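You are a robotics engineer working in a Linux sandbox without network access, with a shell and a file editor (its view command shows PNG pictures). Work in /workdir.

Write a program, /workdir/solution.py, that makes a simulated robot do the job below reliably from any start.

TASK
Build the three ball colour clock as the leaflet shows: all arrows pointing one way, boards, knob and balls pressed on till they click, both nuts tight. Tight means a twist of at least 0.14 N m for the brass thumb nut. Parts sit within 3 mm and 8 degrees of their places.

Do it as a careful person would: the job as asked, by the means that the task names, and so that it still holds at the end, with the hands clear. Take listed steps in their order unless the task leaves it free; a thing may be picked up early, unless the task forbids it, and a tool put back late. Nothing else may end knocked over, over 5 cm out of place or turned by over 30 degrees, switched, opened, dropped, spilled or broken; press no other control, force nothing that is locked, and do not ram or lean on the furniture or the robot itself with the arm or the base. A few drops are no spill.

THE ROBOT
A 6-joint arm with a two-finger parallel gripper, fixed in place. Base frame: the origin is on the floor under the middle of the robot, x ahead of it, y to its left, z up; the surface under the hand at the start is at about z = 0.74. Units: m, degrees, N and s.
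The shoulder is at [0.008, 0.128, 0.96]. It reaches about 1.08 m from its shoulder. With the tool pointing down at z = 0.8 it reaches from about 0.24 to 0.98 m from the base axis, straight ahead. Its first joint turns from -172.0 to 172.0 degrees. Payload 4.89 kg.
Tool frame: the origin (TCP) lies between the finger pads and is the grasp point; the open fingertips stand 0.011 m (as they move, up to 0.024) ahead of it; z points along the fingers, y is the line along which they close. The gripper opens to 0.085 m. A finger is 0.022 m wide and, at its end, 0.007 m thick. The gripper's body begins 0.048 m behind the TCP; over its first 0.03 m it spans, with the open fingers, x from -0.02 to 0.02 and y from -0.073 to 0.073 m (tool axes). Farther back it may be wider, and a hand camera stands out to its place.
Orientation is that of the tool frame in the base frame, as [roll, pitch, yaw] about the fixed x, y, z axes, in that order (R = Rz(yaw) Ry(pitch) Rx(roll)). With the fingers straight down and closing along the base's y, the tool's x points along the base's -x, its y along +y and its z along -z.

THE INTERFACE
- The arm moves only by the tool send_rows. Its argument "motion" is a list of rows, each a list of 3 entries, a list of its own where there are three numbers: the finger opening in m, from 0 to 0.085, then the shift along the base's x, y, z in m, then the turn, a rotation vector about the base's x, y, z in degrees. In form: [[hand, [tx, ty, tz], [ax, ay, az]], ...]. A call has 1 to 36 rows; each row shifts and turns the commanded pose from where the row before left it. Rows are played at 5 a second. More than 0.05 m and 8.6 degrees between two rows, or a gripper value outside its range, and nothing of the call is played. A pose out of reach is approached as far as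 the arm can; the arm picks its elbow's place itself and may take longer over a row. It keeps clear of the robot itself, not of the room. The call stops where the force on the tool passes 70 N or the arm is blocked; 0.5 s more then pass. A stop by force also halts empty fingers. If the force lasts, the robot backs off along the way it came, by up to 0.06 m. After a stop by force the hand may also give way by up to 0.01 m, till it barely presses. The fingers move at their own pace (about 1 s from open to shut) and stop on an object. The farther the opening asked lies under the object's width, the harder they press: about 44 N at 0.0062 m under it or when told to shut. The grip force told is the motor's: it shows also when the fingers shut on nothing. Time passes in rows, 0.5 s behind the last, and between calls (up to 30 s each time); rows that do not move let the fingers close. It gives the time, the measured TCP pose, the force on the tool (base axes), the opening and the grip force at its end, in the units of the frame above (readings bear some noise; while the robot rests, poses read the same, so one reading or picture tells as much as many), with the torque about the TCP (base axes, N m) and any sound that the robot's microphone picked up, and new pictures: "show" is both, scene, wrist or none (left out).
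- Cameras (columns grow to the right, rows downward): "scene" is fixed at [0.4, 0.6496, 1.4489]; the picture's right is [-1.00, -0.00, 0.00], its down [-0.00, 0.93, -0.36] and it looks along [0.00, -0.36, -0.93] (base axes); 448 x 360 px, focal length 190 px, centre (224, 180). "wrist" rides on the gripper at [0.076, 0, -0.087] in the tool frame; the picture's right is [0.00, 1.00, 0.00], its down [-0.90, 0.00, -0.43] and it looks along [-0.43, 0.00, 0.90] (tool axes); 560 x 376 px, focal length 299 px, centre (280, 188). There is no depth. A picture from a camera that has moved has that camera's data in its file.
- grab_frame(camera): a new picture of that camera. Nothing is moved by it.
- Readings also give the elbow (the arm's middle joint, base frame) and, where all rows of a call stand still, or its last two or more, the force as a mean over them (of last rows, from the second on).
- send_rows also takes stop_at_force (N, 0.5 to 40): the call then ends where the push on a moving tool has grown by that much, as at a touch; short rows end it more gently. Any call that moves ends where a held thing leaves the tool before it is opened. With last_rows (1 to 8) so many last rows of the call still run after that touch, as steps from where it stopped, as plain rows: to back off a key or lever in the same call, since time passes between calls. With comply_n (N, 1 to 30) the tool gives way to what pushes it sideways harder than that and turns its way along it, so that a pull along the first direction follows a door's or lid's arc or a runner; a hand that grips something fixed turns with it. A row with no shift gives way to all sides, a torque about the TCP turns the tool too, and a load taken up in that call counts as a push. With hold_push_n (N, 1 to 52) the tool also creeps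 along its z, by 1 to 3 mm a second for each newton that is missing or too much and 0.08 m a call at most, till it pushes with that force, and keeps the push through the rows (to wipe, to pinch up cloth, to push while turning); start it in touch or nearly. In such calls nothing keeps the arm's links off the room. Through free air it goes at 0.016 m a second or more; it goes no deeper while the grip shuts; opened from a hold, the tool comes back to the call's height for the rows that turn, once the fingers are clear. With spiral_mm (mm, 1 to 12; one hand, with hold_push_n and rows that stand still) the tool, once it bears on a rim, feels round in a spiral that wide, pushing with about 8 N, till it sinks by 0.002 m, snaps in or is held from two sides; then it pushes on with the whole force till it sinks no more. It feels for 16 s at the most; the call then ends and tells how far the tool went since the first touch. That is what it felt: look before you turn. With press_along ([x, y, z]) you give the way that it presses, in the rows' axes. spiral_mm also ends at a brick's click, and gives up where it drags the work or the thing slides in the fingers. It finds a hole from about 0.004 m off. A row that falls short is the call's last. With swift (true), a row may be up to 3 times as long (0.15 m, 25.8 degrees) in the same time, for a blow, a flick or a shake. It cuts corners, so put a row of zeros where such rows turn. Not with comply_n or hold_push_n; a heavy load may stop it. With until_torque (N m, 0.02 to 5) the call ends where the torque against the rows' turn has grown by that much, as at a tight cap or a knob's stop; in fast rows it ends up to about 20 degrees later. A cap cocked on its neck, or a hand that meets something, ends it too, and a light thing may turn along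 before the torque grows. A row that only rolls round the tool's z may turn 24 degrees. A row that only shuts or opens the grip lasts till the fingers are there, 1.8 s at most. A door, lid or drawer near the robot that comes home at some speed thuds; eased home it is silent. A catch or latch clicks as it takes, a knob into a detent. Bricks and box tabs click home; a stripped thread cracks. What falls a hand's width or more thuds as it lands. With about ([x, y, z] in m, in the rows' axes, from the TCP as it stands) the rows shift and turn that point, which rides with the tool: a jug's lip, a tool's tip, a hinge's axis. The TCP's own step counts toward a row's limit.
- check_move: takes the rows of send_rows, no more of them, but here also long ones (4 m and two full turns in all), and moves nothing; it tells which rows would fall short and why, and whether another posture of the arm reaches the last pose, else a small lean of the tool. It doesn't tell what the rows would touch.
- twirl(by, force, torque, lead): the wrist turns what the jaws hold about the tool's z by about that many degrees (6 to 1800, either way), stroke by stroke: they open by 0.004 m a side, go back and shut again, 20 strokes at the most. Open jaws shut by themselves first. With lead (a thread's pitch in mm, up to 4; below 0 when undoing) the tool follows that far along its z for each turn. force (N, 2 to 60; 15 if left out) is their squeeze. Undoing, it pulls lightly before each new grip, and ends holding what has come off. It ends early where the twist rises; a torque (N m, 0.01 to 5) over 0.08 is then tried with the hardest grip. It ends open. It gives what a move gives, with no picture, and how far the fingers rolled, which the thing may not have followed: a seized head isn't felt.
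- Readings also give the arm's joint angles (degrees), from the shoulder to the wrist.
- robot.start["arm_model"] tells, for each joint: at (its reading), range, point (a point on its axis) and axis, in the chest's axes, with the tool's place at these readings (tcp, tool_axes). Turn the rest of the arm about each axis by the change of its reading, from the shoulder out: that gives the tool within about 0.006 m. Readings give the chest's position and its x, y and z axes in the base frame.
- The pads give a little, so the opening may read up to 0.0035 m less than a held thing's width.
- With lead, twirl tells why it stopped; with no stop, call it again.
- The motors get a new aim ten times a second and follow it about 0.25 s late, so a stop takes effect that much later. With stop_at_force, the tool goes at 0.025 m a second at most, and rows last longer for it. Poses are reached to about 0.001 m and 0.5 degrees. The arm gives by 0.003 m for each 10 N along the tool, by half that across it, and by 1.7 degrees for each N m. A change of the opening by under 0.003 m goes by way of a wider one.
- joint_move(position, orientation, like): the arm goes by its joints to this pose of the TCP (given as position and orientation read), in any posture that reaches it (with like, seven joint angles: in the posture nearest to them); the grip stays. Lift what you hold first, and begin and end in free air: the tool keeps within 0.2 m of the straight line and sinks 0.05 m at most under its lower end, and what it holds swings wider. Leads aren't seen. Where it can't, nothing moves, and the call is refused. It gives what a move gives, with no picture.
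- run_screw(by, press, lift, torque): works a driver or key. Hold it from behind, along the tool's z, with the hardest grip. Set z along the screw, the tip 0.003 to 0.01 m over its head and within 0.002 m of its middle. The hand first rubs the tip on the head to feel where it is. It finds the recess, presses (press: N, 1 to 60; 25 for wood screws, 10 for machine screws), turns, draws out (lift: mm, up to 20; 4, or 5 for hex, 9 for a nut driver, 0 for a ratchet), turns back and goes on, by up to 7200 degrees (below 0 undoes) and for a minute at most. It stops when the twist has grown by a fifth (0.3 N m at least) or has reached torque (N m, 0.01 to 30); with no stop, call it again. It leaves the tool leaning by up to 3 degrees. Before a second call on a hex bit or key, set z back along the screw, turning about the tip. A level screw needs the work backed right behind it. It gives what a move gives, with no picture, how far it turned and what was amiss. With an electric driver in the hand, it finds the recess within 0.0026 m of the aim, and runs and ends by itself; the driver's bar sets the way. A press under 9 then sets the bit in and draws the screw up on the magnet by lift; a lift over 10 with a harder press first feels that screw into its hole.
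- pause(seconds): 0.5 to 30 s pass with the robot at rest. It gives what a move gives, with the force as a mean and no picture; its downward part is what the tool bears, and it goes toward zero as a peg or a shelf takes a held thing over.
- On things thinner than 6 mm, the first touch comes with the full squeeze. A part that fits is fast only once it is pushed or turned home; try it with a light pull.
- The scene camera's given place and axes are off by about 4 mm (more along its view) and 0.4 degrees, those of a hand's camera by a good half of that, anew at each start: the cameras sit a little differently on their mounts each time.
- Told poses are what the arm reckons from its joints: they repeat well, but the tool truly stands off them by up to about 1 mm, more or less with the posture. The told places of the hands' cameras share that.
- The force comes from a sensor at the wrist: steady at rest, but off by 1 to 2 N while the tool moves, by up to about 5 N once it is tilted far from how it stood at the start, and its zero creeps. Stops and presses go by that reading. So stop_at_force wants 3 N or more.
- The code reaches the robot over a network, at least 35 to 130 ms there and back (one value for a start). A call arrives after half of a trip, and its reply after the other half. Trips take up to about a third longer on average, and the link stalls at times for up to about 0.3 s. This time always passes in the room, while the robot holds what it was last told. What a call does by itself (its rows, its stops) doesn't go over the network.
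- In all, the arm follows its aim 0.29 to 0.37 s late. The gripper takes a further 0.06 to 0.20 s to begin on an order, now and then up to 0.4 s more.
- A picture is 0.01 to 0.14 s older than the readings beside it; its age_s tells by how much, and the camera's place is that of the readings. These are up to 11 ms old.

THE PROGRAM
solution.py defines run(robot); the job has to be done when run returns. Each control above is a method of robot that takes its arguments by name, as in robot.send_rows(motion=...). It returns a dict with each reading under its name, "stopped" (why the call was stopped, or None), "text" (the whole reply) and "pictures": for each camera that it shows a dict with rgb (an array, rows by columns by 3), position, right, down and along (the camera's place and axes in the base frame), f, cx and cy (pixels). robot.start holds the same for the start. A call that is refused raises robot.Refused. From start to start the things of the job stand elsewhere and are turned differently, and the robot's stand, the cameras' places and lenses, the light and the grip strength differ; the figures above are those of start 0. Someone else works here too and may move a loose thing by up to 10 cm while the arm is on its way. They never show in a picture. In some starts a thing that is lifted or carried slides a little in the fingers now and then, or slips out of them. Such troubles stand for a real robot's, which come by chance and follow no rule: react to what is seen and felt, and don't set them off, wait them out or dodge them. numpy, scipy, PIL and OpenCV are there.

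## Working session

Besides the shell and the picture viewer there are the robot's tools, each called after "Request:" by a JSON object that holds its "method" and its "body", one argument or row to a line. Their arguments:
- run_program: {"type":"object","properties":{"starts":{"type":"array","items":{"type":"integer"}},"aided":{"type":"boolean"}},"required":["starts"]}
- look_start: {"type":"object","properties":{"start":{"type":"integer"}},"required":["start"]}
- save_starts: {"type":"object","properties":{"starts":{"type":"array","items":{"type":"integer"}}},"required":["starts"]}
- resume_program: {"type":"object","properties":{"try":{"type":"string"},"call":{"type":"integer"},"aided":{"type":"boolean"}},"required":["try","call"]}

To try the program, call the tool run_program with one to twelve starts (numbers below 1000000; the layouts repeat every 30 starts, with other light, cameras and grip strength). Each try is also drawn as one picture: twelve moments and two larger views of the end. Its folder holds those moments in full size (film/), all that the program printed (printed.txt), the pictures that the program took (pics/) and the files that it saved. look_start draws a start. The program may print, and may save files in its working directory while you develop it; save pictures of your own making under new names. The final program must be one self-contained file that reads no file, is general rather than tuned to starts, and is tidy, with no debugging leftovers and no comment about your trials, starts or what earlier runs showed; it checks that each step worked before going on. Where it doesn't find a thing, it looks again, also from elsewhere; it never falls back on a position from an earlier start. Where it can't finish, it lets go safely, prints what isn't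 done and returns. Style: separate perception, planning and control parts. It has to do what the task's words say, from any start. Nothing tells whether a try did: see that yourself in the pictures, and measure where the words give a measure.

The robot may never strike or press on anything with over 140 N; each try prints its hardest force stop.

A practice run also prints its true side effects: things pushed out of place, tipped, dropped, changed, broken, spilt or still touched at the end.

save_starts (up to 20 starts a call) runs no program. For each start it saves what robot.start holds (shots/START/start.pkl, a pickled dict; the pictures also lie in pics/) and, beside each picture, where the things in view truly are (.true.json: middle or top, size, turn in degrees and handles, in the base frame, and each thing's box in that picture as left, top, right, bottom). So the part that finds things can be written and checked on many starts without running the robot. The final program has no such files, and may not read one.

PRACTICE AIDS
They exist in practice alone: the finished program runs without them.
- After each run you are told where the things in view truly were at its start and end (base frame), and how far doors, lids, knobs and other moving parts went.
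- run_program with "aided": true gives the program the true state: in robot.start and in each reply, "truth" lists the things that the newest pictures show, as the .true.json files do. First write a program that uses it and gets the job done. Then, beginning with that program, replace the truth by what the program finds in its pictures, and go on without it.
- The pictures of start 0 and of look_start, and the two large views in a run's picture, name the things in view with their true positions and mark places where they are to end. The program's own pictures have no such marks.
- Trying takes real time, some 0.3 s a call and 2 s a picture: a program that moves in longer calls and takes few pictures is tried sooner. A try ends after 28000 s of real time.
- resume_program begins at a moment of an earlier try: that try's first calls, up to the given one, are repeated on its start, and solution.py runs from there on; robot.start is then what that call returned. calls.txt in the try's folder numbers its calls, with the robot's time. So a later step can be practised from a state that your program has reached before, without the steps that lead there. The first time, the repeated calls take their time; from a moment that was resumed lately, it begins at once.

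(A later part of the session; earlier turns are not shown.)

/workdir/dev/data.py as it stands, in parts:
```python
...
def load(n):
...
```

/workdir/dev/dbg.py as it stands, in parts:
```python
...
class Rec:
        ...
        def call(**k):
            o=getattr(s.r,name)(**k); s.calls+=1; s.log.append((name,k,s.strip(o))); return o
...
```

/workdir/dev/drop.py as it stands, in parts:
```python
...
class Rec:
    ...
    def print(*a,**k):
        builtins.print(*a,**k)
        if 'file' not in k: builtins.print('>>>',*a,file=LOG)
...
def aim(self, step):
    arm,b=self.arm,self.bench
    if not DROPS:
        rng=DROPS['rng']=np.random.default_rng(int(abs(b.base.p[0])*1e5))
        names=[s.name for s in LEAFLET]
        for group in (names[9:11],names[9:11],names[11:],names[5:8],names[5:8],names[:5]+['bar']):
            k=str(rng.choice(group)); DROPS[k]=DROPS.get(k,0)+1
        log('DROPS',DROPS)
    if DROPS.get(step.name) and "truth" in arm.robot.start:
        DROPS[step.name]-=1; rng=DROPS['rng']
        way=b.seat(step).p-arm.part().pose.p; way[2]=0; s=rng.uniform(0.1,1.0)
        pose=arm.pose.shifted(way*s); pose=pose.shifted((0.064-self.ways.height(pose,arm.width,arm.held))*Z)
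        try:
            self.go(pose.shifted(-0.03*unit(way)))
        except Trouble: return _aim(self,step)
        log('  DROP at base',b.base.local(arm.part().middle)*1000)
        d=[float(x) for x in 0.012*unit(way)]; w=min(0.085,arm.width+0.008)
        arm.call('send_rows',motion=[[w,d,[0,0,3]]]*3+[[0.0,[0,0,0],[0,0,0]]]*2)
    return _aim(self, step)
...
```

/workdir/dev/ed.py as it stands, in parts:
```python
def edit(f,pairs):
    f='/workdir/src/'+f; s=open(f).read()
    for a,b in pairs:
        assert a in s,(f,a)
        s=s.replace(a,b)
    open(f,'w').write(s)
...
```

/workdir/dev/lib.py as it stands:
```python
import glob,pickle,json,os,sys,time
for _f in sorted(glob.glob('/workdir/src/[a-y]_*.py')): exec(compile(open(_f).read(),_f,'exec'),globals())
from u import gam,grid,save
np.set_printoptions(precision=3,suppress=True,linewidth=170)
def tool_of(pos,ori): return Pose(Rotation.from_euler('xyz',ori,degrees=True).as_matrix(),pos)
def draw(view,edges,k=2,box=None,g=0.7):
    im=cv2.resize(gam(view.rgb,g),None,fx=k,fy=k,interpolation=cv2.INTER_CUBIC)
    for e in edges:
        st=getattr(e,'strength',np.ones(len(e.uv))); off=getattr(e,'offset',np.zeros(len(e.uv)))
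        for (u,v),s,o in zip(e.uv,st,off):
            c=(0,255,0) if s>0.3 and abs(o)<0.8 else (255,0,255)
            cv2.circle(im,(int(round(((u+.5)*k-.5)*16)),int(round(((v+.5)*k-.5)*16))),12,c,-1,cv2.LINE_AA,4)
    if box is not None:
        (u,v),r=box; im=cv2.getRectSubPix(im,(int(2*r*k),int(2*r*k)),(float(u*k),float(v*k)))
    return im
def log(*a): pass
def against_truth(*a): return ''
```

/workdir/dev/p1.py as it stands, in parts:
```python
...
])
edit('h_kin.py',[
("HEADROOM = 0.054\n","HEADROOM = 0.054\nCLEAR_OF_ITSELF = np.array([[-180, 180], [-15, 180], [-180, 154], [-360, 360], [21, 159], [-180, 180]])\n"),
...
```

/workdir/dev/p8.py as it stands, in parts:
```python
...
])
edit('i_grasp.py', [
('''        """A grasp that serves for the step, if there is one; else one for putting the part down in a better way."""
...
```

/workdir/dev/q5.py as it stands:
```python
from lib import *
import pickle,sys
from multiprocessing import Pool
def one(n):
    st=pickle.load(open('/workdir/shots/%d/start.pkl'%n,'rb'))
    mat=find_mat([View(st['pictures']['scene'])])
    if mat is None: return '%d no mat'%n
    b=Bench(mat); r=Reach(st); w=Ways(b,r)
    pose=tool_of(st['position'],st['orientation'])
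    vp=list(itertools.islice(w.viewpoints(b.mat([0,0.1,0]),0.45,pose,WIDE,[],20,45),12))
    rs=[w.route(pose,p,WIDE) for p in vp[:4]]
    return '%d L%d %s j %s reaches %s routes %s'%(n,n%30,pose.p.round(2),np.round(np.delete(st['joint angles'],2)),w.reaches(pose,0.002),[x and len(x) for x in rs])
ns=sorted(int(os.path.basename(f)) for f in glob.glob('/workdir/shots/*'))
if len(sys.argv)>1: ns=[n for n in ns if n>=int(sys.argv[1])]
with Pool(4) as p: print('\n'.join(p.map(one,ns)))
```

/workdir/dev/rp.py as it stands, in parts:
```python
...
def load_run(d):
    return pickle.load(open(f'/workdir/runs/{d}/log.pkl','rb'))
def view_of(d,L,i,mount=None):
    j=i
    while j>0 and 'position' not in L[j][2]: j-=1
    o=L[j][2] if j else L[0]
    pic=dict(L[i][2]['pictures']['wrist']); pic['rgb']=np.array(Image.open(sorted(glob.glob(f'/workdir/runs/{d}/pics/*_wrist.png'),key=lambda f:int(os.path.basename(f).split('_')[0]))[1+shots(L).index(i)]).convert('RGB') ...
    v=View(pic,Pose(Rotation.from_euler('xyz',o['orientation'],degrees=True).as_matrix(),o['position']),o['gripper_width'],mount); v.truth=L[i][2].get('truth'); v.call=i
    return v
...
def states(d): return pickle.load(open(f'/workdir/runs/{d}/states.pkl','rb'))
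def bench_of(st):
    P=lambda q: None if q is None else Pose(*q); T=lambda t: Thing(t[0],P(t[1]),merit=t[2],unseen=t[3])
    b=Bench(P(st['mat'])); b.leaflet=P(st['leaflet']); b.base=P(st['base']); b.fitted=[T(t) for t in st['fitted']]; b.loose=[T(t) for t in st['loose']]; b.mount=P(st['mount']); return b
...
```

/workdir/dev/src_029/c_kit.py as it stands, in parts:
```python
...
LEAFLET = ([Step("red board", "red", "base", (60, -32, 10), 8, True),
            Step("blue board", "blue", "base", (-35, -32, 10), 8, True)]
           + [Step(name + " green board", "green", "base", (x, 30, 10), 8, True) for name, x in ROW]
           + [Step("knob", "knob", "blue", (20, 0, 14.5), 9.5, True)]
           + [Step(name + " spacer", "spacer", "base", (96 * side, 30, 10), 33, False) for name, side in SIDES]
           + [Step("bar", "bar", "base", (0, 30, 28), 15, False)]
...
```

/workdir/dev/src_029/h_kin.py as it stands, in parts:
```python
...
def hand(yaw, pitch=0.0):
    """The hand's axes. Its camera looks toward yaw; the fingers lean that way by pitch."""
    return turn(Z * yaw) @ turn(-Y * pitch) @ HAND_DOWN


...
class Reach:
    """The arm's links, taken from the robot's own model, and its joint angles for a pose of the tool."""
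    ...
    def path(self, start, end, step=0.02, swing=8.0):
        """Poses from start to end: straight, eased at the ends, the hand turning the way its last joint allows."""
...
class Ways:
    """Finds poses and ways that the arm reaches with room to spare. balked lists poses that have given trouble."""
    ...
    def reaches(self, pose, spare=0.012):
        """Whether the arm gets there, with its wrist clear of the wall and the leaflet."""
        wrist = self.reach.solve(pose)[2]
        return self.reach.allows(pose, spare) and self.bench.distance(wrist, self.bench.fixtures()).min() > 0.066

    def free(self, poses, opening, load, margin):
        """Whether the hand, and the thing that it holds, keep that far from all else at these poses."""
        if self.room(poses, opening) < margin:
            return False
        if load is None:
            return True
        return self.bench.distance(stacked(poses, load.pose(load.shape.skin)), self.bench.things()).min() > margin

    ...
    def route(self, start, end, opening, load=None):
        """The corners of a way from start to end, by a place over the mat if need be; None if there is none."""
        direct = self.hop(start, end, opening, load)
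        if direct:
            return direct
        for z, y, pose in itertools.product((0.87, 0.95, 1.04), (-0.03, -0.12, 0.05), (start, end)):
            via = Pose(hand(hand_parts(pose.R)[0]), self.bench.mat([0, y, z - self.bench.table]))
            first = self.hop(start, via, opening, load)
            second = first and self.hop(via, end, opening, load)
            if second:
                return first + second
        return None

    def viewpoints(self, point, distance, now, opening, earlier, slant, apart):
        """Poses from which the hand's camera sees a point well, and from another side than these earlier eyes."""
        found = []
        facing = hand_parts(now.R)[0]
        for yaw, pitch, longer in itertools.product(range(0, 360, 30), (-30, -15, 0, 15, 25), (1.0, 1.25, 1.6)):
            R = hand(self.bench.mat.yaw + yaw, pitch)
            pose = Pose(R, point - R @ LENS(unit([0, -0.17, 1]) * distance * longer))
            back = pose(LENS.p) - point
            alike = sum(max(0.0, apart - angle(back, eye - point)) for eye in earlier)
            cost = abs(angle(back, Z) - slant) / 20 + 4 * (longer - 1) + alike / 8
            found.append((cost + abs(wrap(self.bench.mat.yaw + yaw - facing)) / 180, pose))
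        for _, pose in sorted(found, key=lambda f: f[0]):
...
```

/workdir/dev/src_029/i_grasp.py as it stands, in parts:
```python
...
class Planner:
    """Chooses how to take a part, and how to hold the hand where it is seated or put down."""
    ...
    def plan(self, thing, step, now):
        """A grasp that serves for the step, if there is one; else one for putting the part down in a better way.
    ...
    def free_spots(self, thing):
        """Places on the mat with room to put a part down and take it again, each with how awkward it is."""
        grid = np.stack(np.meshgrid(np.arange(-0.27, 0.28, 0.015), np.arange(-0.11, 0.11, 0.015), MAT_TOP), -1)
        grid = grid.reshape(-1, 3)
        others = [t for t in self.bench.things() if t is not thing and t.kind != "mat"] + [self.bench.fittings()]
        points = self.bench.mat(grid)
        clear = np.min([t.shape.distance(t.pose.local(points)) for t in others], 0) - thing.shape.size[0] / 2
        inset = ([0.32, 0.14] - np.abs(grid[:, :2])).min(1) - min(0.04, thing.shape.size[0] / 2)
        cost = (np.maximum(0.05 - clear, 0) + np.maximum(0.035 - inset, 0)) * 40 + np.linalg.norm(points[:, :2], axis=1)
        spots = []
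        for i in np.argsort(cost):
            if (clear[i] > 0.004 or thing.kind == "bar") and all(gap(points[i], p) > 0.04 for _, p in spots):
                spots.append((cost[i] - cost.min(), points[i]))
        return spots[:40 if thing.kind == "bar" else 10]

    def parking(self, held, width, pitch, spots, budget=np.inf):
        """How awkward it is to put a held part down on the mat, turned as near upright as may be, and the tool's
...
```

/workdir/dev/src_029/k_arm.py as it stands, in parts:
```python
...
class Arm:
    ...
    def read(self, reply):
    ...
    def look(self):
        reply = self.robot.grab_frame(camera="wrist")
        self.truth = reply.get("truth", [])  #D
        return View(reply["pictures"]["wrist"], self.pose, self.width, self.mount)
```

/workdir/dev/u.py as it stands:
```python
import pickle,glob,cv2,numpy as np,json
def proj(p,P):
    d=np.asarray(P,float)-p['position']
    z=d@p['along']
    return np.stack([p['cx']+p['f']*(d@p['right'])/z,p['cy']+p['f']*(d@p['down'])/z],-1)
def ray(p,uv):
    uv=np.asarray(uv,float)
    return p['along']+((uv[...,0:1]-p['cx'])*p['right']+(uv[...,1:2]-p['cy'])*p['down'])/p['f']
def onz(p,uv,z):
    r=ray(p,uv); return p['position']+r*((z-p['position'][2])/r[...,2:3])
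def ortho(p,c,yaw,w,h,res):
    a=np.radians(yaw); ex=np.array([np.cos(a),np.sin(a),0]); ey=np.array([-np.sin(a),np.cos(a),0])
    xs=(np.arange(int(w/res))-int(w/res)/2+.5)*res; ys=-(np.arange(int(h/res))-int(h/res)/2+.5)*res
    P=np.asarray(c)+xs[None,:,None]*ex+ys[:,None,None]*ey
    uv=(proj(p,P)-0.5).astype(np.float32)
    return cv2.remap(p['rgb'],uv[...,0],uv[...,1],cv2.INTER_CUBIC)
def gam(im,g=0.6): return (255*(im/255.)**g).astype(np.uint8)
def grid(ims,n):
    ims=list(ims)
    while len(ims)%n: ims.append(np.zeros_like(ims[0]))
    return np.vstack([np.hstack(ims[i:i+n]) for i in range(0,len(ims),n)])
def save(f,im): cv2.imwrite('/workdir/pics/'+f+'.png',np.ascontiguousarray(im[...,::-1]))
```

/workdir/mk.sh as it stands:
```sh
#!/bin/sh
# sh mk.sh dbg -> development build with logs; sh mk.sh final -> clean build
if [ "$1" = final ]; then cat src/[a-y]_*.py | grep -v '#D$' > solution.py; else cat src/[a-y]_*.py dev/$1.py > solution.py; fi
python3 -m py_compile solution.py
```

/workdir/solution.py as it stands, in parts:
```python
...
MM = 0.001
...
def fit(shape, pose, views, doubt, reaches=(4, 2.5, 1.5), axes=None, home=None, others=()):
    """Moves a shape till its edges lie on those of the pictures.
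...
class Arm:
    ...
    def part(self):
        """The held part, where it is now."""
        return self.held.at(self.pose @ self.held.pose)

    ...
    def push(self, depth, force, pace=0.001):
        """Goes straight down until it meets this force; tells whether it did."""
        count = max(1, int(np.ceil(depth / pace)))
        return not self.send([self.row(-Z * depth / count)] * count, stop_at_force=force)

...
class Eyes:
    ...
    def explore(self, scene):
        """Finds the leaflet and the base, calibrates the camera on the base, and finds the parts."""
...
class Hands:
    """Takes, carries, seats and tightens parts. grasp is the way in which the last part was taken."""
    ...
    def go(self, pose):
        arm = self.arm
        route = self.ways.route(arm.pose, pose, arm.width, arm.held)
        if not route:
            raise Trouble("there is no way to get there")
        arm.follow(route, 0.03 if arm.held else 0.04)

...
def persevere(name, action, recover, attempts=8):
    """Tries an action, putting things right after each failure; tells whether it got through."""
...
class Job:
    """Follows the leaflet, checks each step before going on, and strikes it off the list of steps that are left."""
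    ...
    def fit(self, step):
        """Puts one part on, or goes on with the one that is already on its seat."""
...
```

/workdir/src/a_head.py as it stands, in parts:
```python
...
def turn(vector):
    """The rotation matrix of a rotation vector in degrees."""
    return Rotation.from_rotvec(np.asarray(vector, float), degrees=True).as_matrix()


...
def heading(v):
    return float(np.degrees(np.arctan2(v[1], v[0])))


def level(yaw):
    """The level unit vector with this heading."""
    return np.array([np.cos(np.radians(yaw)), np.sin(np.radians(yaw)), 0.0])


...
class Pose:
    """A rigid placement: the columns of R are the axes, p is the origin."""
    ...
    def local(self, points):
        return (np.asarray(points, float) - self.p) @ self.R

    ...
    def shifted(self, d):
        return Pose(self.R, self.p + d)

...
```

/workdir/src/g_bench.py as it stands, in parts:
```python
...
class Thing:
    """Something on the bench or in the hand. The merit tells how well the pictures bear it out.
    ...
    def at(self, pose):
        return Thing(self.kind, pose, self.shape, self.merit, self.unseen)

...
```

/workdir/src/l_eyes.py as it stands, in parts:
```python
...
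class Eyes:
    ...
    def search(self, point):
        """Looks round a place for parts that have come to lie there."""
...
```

```bash
cd /workdir; sed -n '470,640p' runs/032_start226/calls.txt | cut -c1-150 | awk '{printf "%s | ", $0} NR%6==0{print ""}' | sed 's/send_rows/S/g; s/grab_frame/G/g'; ls runs/032_start226/pics | wc -l; head -c 600 runs/032_start226/pics/$(ls runs/032_start226/pics | grep json | tail -1)
```

```text
470 1290.1 s S | 471 1290.2 s G | 472 1297.7 s S | 473 1297.8 s G | 474 1299.7 s S | 475 1301.1 s S | 
476 1304.7 s S | 477 1306.3 s S | 478 1308.2 s S | 479 1310.0 s S | 480 1312.3 s S | 481 1312.4 s G | 
482 1316.8 s S | 483 1316.9 s G | 484 1319.6 s S | 485 1319.7 s G | 486 1322.1 s S | 487 1322.2 s G | 
488 1328.0 s S | 489 1328.1 s G | 490 1336.4 s S | 491 1338.0 s S | 492 1338.0 s G | 493 1342.3 s S | 
494 1344.3 s S | 495 1344.4 s G | 496 1346.4 s S | 497 1347.8 s S | 498 1350.6 s S | 499 1353.0 s S | 
500 1355.3 s S | 501 1357.3 s S | 502 1359.0 s S | 503 1359.2 s G | 504 1367.2 s S | 505 1367.3 s G | 
506 1369.2 s S | 507 1370.6 s S | 508 1374.1 s S | 509 1375.9 s S | 510 1377.9 s S | 511 1379.9 s S | 
512 1382.1 s S | 513 1382.2 s G | 514 1386.7 s S | 515 1386.8 s G | 516 1389.5 s S | 517 1389.6 s G | 
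518 1397.6 s S | 519 1399.6 s S | 520 1399.7 s G | 521 1405.5 s S | 522 1405.7 s G | 523 1408.2 s S | 
524 1408.4 s G | 525 1411.2 s S | 526 1413.8 s S | 527 1413.9 s G | 528 1415.9 s S | 529 1417.3 s S | 
530 1420.1 s S | 531 1422.5 s S | 532 1424.8 s S | 533 1426.8 s S | 534 1428.6 s S | 535 1428.7 s G | 
536 1433.8 s S | 537 1434.0 s G | 538 1436.0 s S | 539 1437.4 s S | 540 1439.8 s S | 541 1441.2 s S | 
542 1443.8 s S | 543 1443.9 s G | 544 1445.8 s S | 545 1447.2 s S | 546 1449.6 s S | 547 1451.0 s S | 
548 1452.6 s S | 549 1458.3 s S | 550 1458.4 s G | 551 1461.7 s S | 552 1464.9 s S | 553 1466.3 s S | 
554 1468.2 s S | 555 1470.4 s S | 556 1474.3 s S | 557 1474.4 s G | 558 1482.6 s S | 559 1484.2 s S | 
560 1484.3 s G | 561 1490.1 s S | 562 1490.2 s G | 563 1515.4 s S | 564 1520.8 s S | 565 1520.9 s G | 
566 1522.9 s S | 567 1524.3 s S | 568 1527.1 s S | 569 1529.3 s S | 570 1531.1 s S | 571 1533.1 s S | 
572 1534.9 s S | 573 1535.0 s G | 574 1540.1 s S | 575 1542.3 s S | 576 1544.3 s S | 577 1546.1 s S | 
578 1552.1 s S | 579 1552.2 s G | 580 1554.9 s S | 581 1555.0 s G | 582 1557.4 s S | 583 1557.5 s G | 
584 1561.5 s S | 585 1561.7 s G | 586 1564.3 s S | 587 1564.4 s G | 588 1567.0 s S | 589 1567.1 s G | 
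590 1569.6 s S | 591 1569.7 s G | 592 1572.5 s S | 593 1572.6 s G | 594 1575.1 s S | 595 1575.2 s G | 
596 1577.8 s S | 597 1578.0 s G | 598 1580.6 s S | 599 1580.7 s G | 600 1584.2 s S | 601 1584.3 s G | 
602 1586.7 s S | 603 1586.8 s G | 604 1590.1 s S | 605 1590.2 s G | 606 1598.3 s S | 607 1602.7 s S | 
608 1602.8 s G | 609 1610.8 s S | 610 1614.2 s S | 611 1614.3 s G | 612 1617.5 s S | 613 1617.6 s G | 
614 1620.0 s S | 615 1620.1 s G | 616 1622.8 s S | 617 1622.9 s G | 618 1625.3 s S | 619 1625.4 s G | 
620 1628.2 s S | 621 1628.4 s G | 622 1630.8 s S | 623 1630.9 s G | 624 1633.5 s S | 625 1633.6 s G | 
626 1636.3 s S | 627 1636.4 s G | 628 1640.0 s S | 629 1640.1 s G | 630 1642.6 s S | 631 1642.7 s G | 
632 1645.9 s S | 633 1646.0 s G | 634 1654.2 s S | 635 1658.8 s S | 636 1658.9 s G | 637 1661.5 s S | 
638 1661.6 s G | 639 1664.6 s S | 640 1664.7 s G | 464
{"position": [0.7671, 0.4059, 1.0866], "right": [0.9646, 0.2637, -0.0016], "down": [0.2385, -0.8696, 0.4324], "along": [0.1127, -0.4174, -0.9017], "f": 299.0, "cx": 280.0, "cy": 188.0, "age_s": 0.034}
```

```bash
cd /workdir/dev; rm -f ../pics/a.png; python3 - <<'E'
from u import *
from PIL import Image
import os
d='/workdir/runs/032_start226'
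calls=[l.split() for l in open(d+'/calls.txt')]
G=[int(c[0]) for c in calls if c[-1]=='grab_frame']
fs=sorted(glob.glob(d+'/pics/*_wrist.png'),key=lambda f:int(os.path.basename(f).split('_')[0]))[1:]
print(len(G),len(fs))
ims=[]
for g,f in zip(G,fs):
    if 503<=g<=587:
        j=json.load(open(f[:-3]+'json')); print(g,j['position'],j['along'])
        im=cv2.resize(gam(np.array(Image.open(f).convert('RGB')),0.8),None,fx=0.7,fy=0.7,interpolation=cv2.INTER_AREA); cv2.putText(im,str(g),(4,18),0,0.6,(255,0,255),2); ims.append(im)
save('a',grid(ims,4))
E
```

```text
230 230
503 [0.6362, 0.4162, 0.9142] [-0.118, -0.4175, -0.901]
505 [0.5501, 0.4146, 0.9218] [-0.0171, 0.4182, -0.9082]
513 [0.5695, 0.4027, 0.9456] [-0.1678, 0.6239, -0.7633]
515 [0.6543, 0.5165, 0.9277] [-0.7446, -0.2009, -0.6366]
517 [0.5287, 0.4668, 1.0214] [-0.1797, -0.0522, -0.9824]
520 [0.856, 0.327, 0.8926] [0.2002, -0.7467, -0.6343]
522 [0.8074, 0.1354, 0.8929] [0.5446, 0.5443, -0.6382]
524 [0.8594, 0.1049, 0.8919] [0.1959, 0.7452, -0.6374]
527 [0.866, 0.1436, 0.899] [0.1158, 0.4157, -0.9021]
535 [0.8673, 0.1435, 0.9069] [0.1129, 0.4146, -0.903]
537 [0.5046, 0.4548, 0.923] [0.4206, -0.0083, -0.9072]
543 [0.5048, 0.455, 0.9207] [0.42, -0.0091, -0.9075]
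550 [0.366, 0.438, 0.9188] [-0.4497, 0.4522, -0.7703]
557 [0.2454, 0.5589, 0.9018] [0.5453, -0.5467, -0.6355]
560 [0.437, 0.5078, 0.9015] [-0.7445, -0.2015, -0.6365]
562 [0.2975, 0.368, 0.9015] [0.1951, 0.7461, -0.6366]
565 [0.4461, 0.4868, 0.8652] [-0.7696, -0.0798, -0.6336]
573 [0.444, 0.4877, 0.8728] [-0.7671, -0.0816, -0.6363]
579 [0.5289, 0.4657, 1.021] [-0.1815, -0.0537, -0.9819]
581 [0.3347, 0.4805, 1.0488] [-0.1743, -0.0468, -0.9836]
583 [0.5199, 0.5292, 0.9751] [-0.7449, -0.1986, -0.637]
585 [0.8147, 0.2703, 1.0895] [0.0751, -0.0263, -0.9968]
587 [0.6459, 0.0993, 1.0884] [0.0711, -0.0201, -0.9973]
```

View /workdir/pics/a.png

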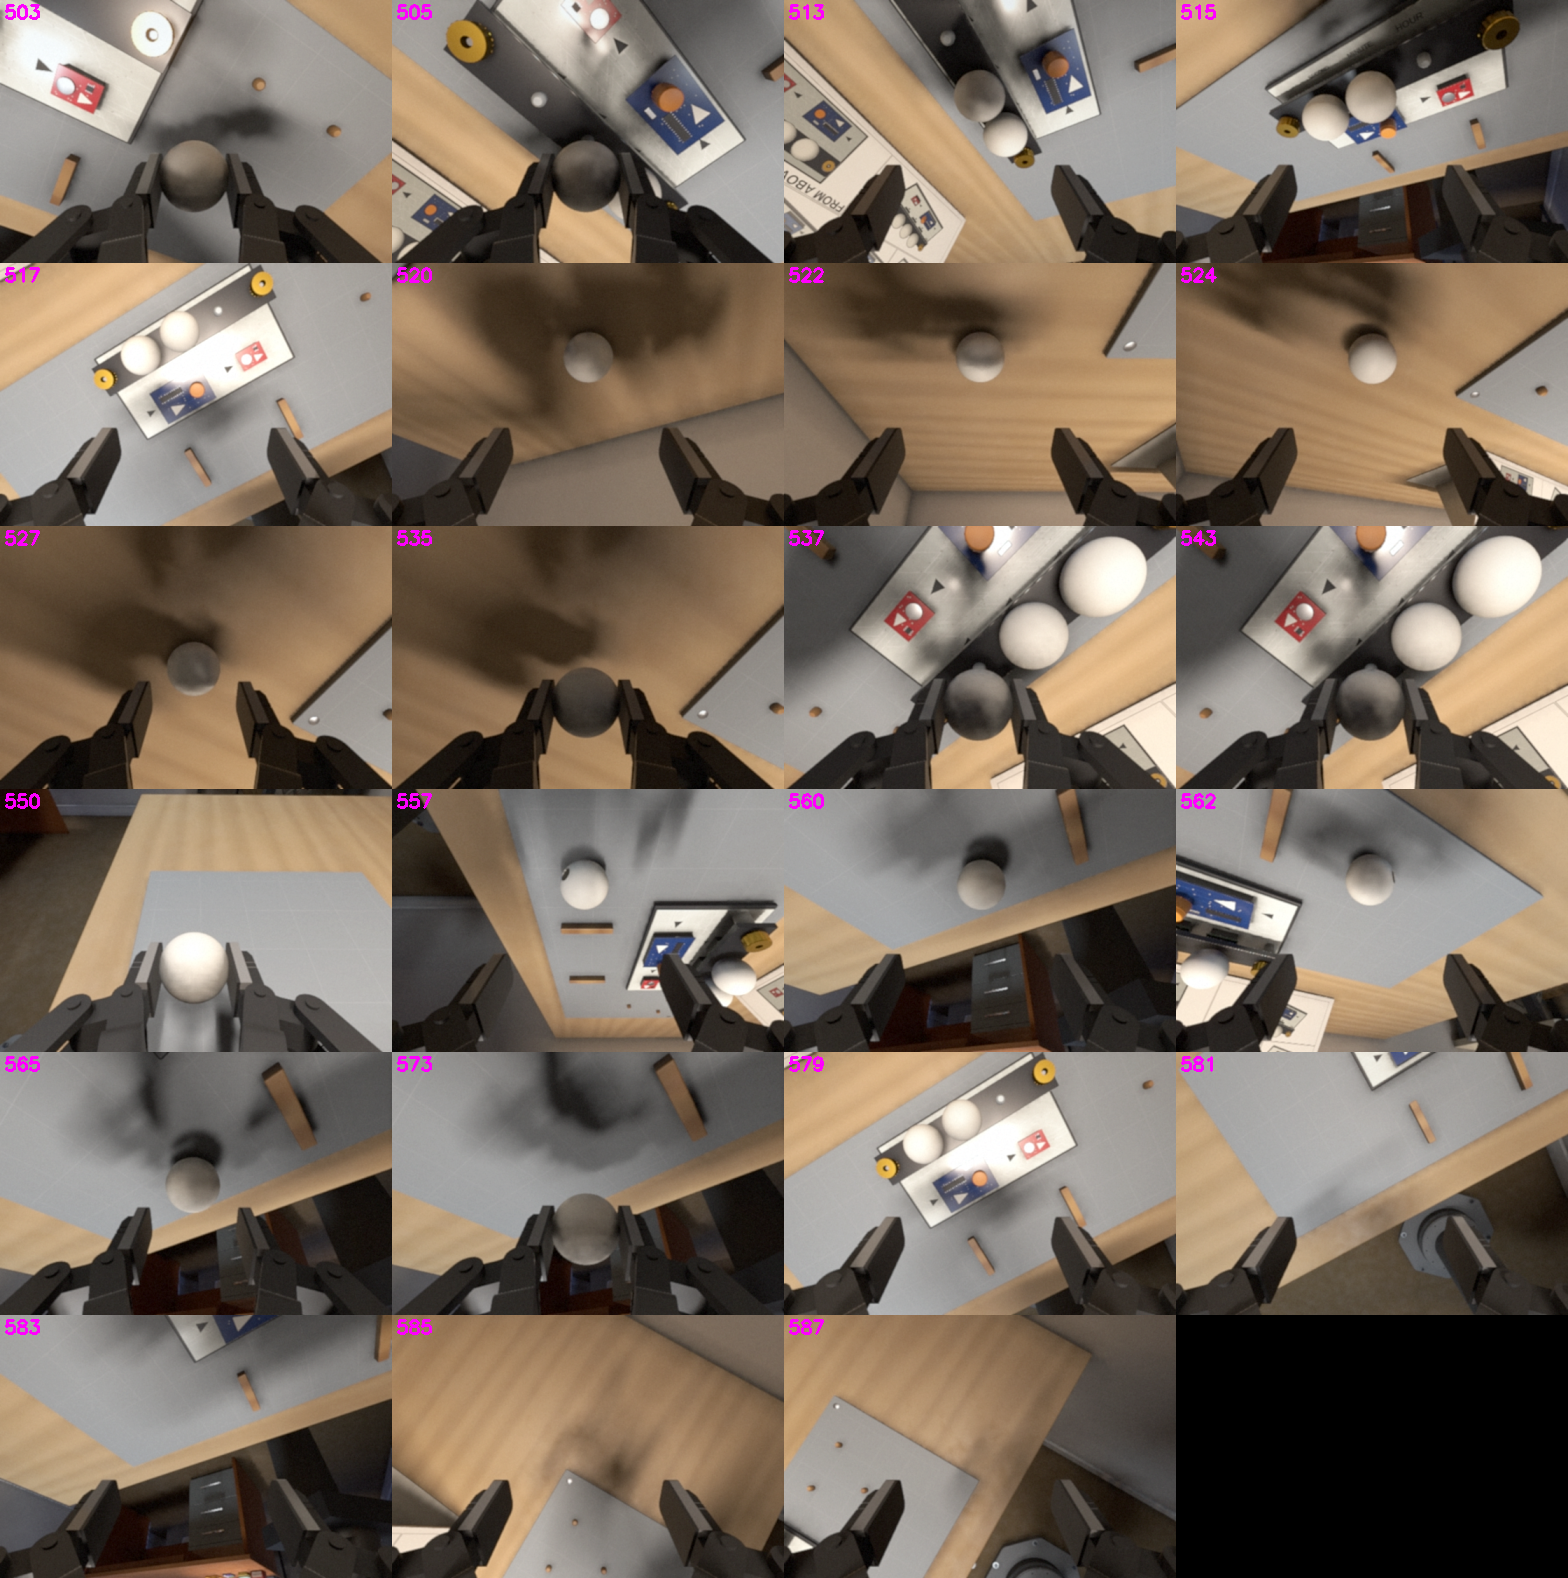

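```bash
cd /workdir/dev; export OMP_NUM_THREADS=1; grep -h "slipped" ../runs/028_start*/printed.txt ../runs/030_start*/printed.txt ../runs/032_start*/printed.txt ../runs/024_start*/printed.txt | sort | uniq -c; cat > q6.py <<'E'
from rp import *
import re
for f in sorted(glob.glob('/workdir/runs/0[23][13490]_start*/log.txt')):
    d=f.split('/')[-2]; T=open(f).read().split('\n')
    if not any('ball: the part slipped' in l for l in T) or not os.path.exists(f[:-7]+'states.pkl'): continue
    L=load_run(d); S=states(d); b=bench_of(S[-1])
    k=0; out=[]
    for j,l in enumerate(T):
        m=re.search(r' t = .* call (\d+)',l)
        if m: k=int(m.group(1))
        if 'ball: the part slipped' in l:
            inj='DROP' in T[j-1]
            held=None
            for i in range(k+1,len(L)):
                o=L[i][2]
                if 'gripper_width' in o:
                    w=o['gripper_width']; m=L[i][1].get('motion')
                    if 0.03<w<0.042 and m and m[-1][0]==0: held=i
                    elif held and m and m[-1][0]==0 and (w<0.02 or 'left the tool' in (o['stopped'] or '')): break
                    if 'left the tool' in (o['stopped'] or ''): break
            p=b.mat.local(np.array(L[i][2]['position']))
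            def balls(rng):
                s={}
                for q in rng:
                    for x in (L[q][2].get('truth') or []):
                        if 'ball' in x['name'] and 'bar' not in x['name']:
                            c=b.mat.local(np.array(x['centre']))
                            if c[2]<0.05: s[tuple(np.round(c[:2],2).tolist())]=1
                return list(s)
            before=balls(range(1,i)); after=[c for c in balls(range(i+1,min(len(L),i+160))) if all(np.hypot(c[0]-e[0],c[1]-e[1])>0.012 for e in before)]
            print(d,'inj' if inj else 'NAT',i,'at',p.round(2),'->',after[:2])
E
python3 q6.py; grep -n "parking\|free_spots" t*.py | head
```

```text
      1 bar: the part slipped out of the fingers
      2 blue board: the part slipped out of the fingers
      2 knob: the part slipped out of the fingers
      6 left nut: the part slipped out of the fingers
      1 middle ball: the part slipped out of the fingers
      1 red board: the part slipped out of the fingers
      1 right ball: the part slipped out of the fingers
      6 right nut: the part slipped out of the fingers
      2 right spacer: the part slipped out of the fingers
029_start151 inj 882 at [0.14 0.17 0.1 ] -> [(0.16, 0.24), (-0.15, -0.08)]
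029_start153 inj 726 at [ 0.21 -0.1   0.1 ] -> [(0.23, -0.11), (-0.15, -0.08)]
029_start153 NAT 909 at [-0.15 -0.07  0.07] -> [(-0.16, 0.0)]
029_start153 NAT 1096 at [-0.15 -0.07  0.08] -> []
029_start155 inj 803 at [0.13 0.02 0.1 ] -> [(0.15, 0.01), (0.15, -0.08)]
029_start159 inj 728 at [0.08 0.05 0.1 ] -> [(0.23, 0.03), (0.15, -0.08)]
029_start160 NAT 692 at [0.05 0.08 0.1 ] -> [(-0.01, -0.17), (0.15, -0.08)]
029_start166 inj 754 at [0.22 0.11 0.1 ] -> [(0.28, 0.11)]
029_start169 inj 795 at [0.1  0.03 0.1 ] -> [(0.13, 0.01), (-0.15, -0.08)]
029_start172 inj 706 at [0.25 0.03 0.1 ] -> [(0.25, 0.02), (0.15, -0.08)]
029_start179 inj 647 at [0.04 0.03 0.1 ] -> [(0.09, -0.03)]
031_start156 NAT 816 at [ 0.01 -0.    0.1 ] -> [(0.05, -0.32), (0.15, -0.08)]
031_start165 inj 765 at [-0.02  0.09  0.1 ] -> [(0.08, 0.16), (0.24, -0.08)]
031_start166 inj 799 at [0.08 0.06 0.1 ] -> [(0.24, -0.1), (-0.15, -0.08)]
031_start166 NAT 1200 at [-0.24 -0.07  0.08] -> []
t7.py:5:  t=Thing(kind,lying(kind,turn(Z*30)@turn(90*X),b.mat([0.2,-0.05,0]),0.748)); b.loose=[t]; S=P.free_spots(t); print([(round(c,2),b.mat.local(p)[:2].round(2)) for c,p in S[:4]])
t7.py:10:        if cl>0.001 and n<8: n+=1; print(kind,g.pitch,g.offset,round(g.cost,2),round(cl*1000,1),round(disorder(g.held.at(pose@g.held.pose))),P.squeeze_in(g,t,b.things(),9),(P.parking(g.held,g.width,g.pitch,S) or [None])[0])
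t8.py:15:            b.loose=[]; c,tool=P.parking(g.held,g.width,g.pitch,P.free_spots(g.held)); t=g.held.at(tool@g.held.pose)
```

Request:
{"method": "save_starts", "body": {
  "starts": [1000,1001,1002,1003,1004,1005,1006,1007,1008,1009,1010,1011,1012,1013,1014,1015,1016,1017,1018,1019]
}}

```text
shots/1000: start.pkl, pics/000_scene.true.json, pics/000_wrist.true.json
shots/1001: start.pkl, pics/000_scene.true.json, pics/000_wrist.true.json
shots/1002: start.pkl, pics/000_scene.true.json, pics/000_wrist.true.json
shots/1003: start.pkl, pics/000_scene.true.json, pics/000_wrist.true.json
shots/1004: start.pkl, pics/000_scene.true.json, pics/000_wrist.true.json
shots/1005: start.pkl, pics/000_scene.true.json, pics/000_wrist.true.json
shots/1006: start.pkl, pics/000_scene.true.json, pics/000_wrist.true.json
shots/1007: start.pkl, pics/000_scene.true.json, pics/000_wrist.true.json
shots/1008: start.pkl, pics/000_scene.true.json, pics/000_wrist.true.json
shots/1009: start.pkl, pics/000_scene.true.json, pics/000_wrist.true.json
shots/1010: start.pkl, pics/000_scene.true.json, pics/000_wrist.true.json
shots/1011: start.pkl, pics/000_scene.true.json, pics/000_wrist.true.json
shots/1012: start.pkl, pics/000_scene.true.json, pics/000_wrist.true.json
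shots/1013: start.pkl, pics/000_scene.true.json, pics/000_wrist.true.json
shots/1014: start.pkl, pics/000_scene.true.json, pics/000_wrist.true.json
shots/1015: start.pkl, pics/000_scene.true.json, pics/000_wrist.true.json
shots/1016: start.pkl, pics/000_scene.true.json, pics/000_wrist.true.json
shots/1017: start.pkl, pics/000_scene.true.json, pics/000_wrist.true.json
shots/1018: start.pkl, pics/000_scene.true.json, pics/000_wrist.true.json
shots/1019: start.pkl, pics/000_scene.true.json, pics/000_wrist.true.json
```

```bash
cd /workdir/dev; export OMP_NUM_THREADS=1; cp -r ../src src_030; cat > q7.py <<'E'
from rp import *
import sys
rng=np.random.default_rng(1)
tot=[];ys=[]
for d in sorted(glob.glob('/workdir/runs/024_start*/states.pkl')):
    d=d.split('/')[-2]; S=states(d); L0=load_run(d)[0]
    for k in (-3,-1):
        b=bench_of(S[k]); step=LEAFLET[len(b.fitted)]
        if step.kind!='ball': continue
        w=Ways(b,Reach(L0)); P=Planner(w); now=Pose(hand(0),b.mat([0,0,0.2]))
        tilt=rng.choice([38,53,97,127,180]); ball=[t for t in b.loose if t.kind=='ball'][0]; others=[t for t in b.loose if t is not ball]
        ball=Thing('ball',Pose(turn(rng.uniform(0,360)*Z)@turn(tilt*X),ball.pose.p)); seq=[]
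        for n in range(7):
            b.loose=others+[ball]; g=P.plan(ball,step,now)
            if g is None: seq.append('X'); break
            if g.direct: break
            b.loose=list(others); c,tool=P.parking(g.held,g.width,g.pitch,P.free_spots(g.held)); ball=g.held.at(tool@g.held.pose); now=tool
            if ball.pose.tilt<12: ball=Thing('ball',Pose(np.eye(3),ball.pose.p))
            q=b.mat.local(ball.pose.p); ys.append(q[1]); seq.append((round(ball.pose.tilt),round(float(q[0]),2),round(float(q[1]),2)))
        tot.append(len(seq)); print(d[-3:],k,tilt,seq,flush=True)
print('regrasps',sum(tot),'mean y',np.mean(ys))
E
(time python3 q7.py > /tmp/q7_old.txt 2>&1) 2>&1 | grep real & sleep 5; cat > p12.py <<'E'
from ed import *
edit('h_kin.py',[
('''            if second:
                return first + second
        return None
''','''            if second:
                return first + second
        inside = not self.reaches(start, 0.002) and self.step_inside(start, opening, load)
        onward = inside and self.route(inside, end, opening, load)
        return [inside] + onward if onward else None

    def step_inside(self, start, opening, load):
        """From a pose at the edge of the arm's range, a level step toward the mat that ends well inside; or None."""
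        toward = level(heading(self.bench.mat.p - start.p))
        for length in np.arange(0.04, 0.3, 0.04):
            pose = start.shifted(length * toward)
            if self.reaches(pose) and self.free(self.reach.path(start, pose), opening, load, 0.009):
                return pose
        return None
''')])
edit('i_grasp.py',[
('''        """Places on the mat with room to put a part down and take it again, each with how awkward it is."""''',
'''        """Places on the mat with room to put a part down and take it again, each with how awkward it is.

        A ball is kept back from the table's front edge.
        """'''),
('''        spots = []
        for i in np.argsort(cost):''','''        cost += np.maximum(0.03 - grid[:, 1], 0) * 12 * (thing.kind == "ball")
        spots = []
        for i in np.argsort(cost):''')])
E
python3 p12.py; python3 q5.py 203; (time python3 q7.py > /tmp/q7_new.txt 2>&1) 2>&1 | grep real; wait; cat /tmp/q7_old.txt /tmp/q7_new.txt
```

```text
203 L23 [0.39 0.21 1.09] j [ 13. -17. 112.  94.  90.  13.] reaches False routes [4, 4, 4, 4]
1000 L10 [0.4  0.29 1.1 ] j [ 22.  -8. 105.  96.  90.  22.] reaches True routes [3, 3, 3, 3]
1001 L11 [0.51 0.23 1.  ] j [ 12.   3. 108. 111.  90.  12.] reaches True routes [3, 3, 3, 3]
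1002 L12 [-0.01  0.63  1.05] j [ 84.  19.  82. 101.  90.  84.] reaches True routes [3, 3, 3, 3]
1003 L13 [0.36 0.39 0.99] j [ 36.   1. 112. 112.  90.  36.] reaches True routes [3, 3, 3, 3]
1004 L14 [0.27 0.47 1.07] j [ 50.   1. 100. 101.  90.  50.] reaches True routes [3, 3, 3, 3]
1005 L15 [0.36 0.3  1.01] j [ 27.  -9. 118. 108.  90.  27.] reaches True routes [3, 3, 3, 3]
1006 L16 [0.63 0.09 1.02] j [ -4.  12.  94. 106.  90.  -4.] reaches True routes [3, 3, 3, 3]
1007 L17 [0.53 0.24 1.09] j [12.  3. 95. 98. 90. 12.] reaches True routes [3, 3, 3, 3]
1008 L18 [0.55 0.11 1.  ] j [ -3.   2. 109. 111.  90.  -3.] reaches True routes [3, 3, 3, 3]
1009 L19 [0.44 0.27 1.02] j [ 18.  -3. 111. 108.  90.  18.] reaches True routes [3, 3, 3, 3]
1010 L20 [0.4  0.21 1.04] j [ 12. -15. 118. 103.  90.  12.] reaches False routes [3, 3, 3, 3]
1011 L21 [0.5  0.35 1.09] j [25.  8. 89. 97. 90. 25.] reaches True routes [3, 3, 3, 3]
1012 L22 [0.52 0.21 1.05] j [  9.   1. 103. 104.  90.   9.] reaches True routes [3, 3, 3, 3]
1013 L23 [-0.06  0.53  1.09] j [88.  5. 93. 98. 90. 88.] reaches True routes [3, 3, 3, 3]
1014 L24 [0.19 0.48 1.01] j [ 59.   2. 108. 110.  90.  59.] reaches True routes [3, 3, 3, 3]
1015 L25 [0.06 0.57 1.05] j [ 76.  10.  93. 103.  90.  76.] reaches True routes [3, 3, 3, 3]
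1016 L26 [0.48 0.38 1.01] j [ 29.  11.  98. 109.  90.  29.] reaches True routes [3, 3, 3, 3]
1017 L27 [0.49 0.21 1.02] j [  9.  -3. 110. 108.  90.   9.] reaches True routes [3, 3, 3, 3]
1018 L28 [0.35 0.39 1.04] j [ 37.  -2. 107. 105.  90.  37.] reaches True routes [3, 3, 3, 3]
1019 L29 [0.45 0.22 1.01] j [ 12.  -5. 115. 110.  90.  12.] reaches True routes [3, 3, 3, 3]
real	3m43.835s
real	3m48.686s
100 -3 97 [(0, 0.25, -0.08)]
100 -1 97 [(0, 0.15, -0.08)]
102 -3 180 [(80, 0.15, -0.08), (0, 0.15, -0.08)]
102 -1 180 [(80, 0.15, -0.08), (0, 0.15, -0.08)]
103 -3 53 [(0, 0.16, -0.08)]
103 -1 180 [(80, -0.23, -0.08), (0, 0.15, -0.08)]
104 -3 38 [(0, 0.25, -0.08)]
104 -1 38 [(0, 0.19, -0.08)]
107 -3 180 [(80, 0.15, -0.08), (0, 0.15, -0.08)]
Traceback (most recent call last):
  File "/workdir/dev/q7.py", line 11, in <module>
    tilt=rng.choice([38,53,97,127,180]); ball=[t for t in b.loose if t.kind=='ball'][0]; others=[t for t in b.loose if t is not ball]
                                              ~~~~~~~~~~~~~~~~~~~~~~~~~~~~~~~~~~~~~~^^^
IndexError: list index out of range
100 -3 97 [(0, -0.18, 0.04)]
100 -1 97 [(0, -0.18, 0.04)]
102 -3 180 [(80, -0.25, 0.07), (0, -0.18, 0.04)]
102 -1 180 [(80, -0.25, 0.07), (0, -0.18, 0.04)]
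103 -3 53 [(0, -0.18, 0.04)]
103 -1 180 [(80, -0.18, -0.01), (0, -0.18, 0.04)]
104 -3 38 [(0, -0.15, 0.04)]
104 -1 38 [(0, -0.15, 0.04)]
107 -3 180 [(80, -0.18, 0.04), (0, -0.18, 0.04)]
Traceback (most recent call last):
  File "/workdir/dev/q7.py", line 11, in <module>
    tilt=rng.choice([38,53,97,127,180]); ball=[t for t in b.loose if t.kind=='ball'][0]; others=[t for t in b.loose if t is not ball]
                                              ~~~~~~~~~~~~~~~~~~~~~~~~~~~~~~~~~~~~~~^^^
IndexError: list index out of range
```

```bash
cd /workdir; sh mk.sh final; python3 dev/chk.py; cp solution.py dev/sol_033.py; cp dev/dbg.py dev/onbar.py; cat >> dev/onbar.py <<'E'
DROPS={'red board':70,'knob':-24,'right spacer':24}
_aim=Hands.aim
def aim(self, step):
    arm,b=self.arm,self.bench
    bar=next((t for t in b.loose if t.kind=='bar'),None)
    if step.name in DROPS and bar is not None:
        spot=bar.pose(np.array([DROPS.pop(step.name),0,5])*MM)
        pose=arm.pose.shifted(spot+0.045*Z-arm.part().pose.p)
        try: self.go(pose)
        except Trouble: return _aim(self,step)
        arm.push(0.034,4,0.003)
        log('  DROP on bar',bar.pose.local(arm.part().middle)*1000)
        w=min(0.085,arm.width+0.008)
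        arm.call('send_rows',motion=[[w,[0,0,0],[0,0,0]]]*3+[[w,[0,0,0.012],[0,0,0]]]*4+[[0.0,[0,0,0],[0,0,0]]]*2)
    return _aim(self, step)
Hands.aim=aim
def build(self, scene):
    self.left[:]=[s for s in LEAFLET if s.name in ('red board','blue board','knob','left spacer','right spacer')]
    persevere("looking round", lambda: self.eyes.explore(scene), self.recover, 3)
    while self.left and persevere(self.left[0].name, lambda: self.fit(self.left[0]), self.recover, 4):
        del self.left[0]
    print('left',[s.name for s in self.left])
Job.build=build
_run2=run
def run(robot):
    _run2(robot)
    raise RuntimeError('end of the partial practice test')
E
sh mk.sh onbar
```

```text
undefined set()
unused ['_', 'run']
unknown attrs set()
long [] lines 2380
```

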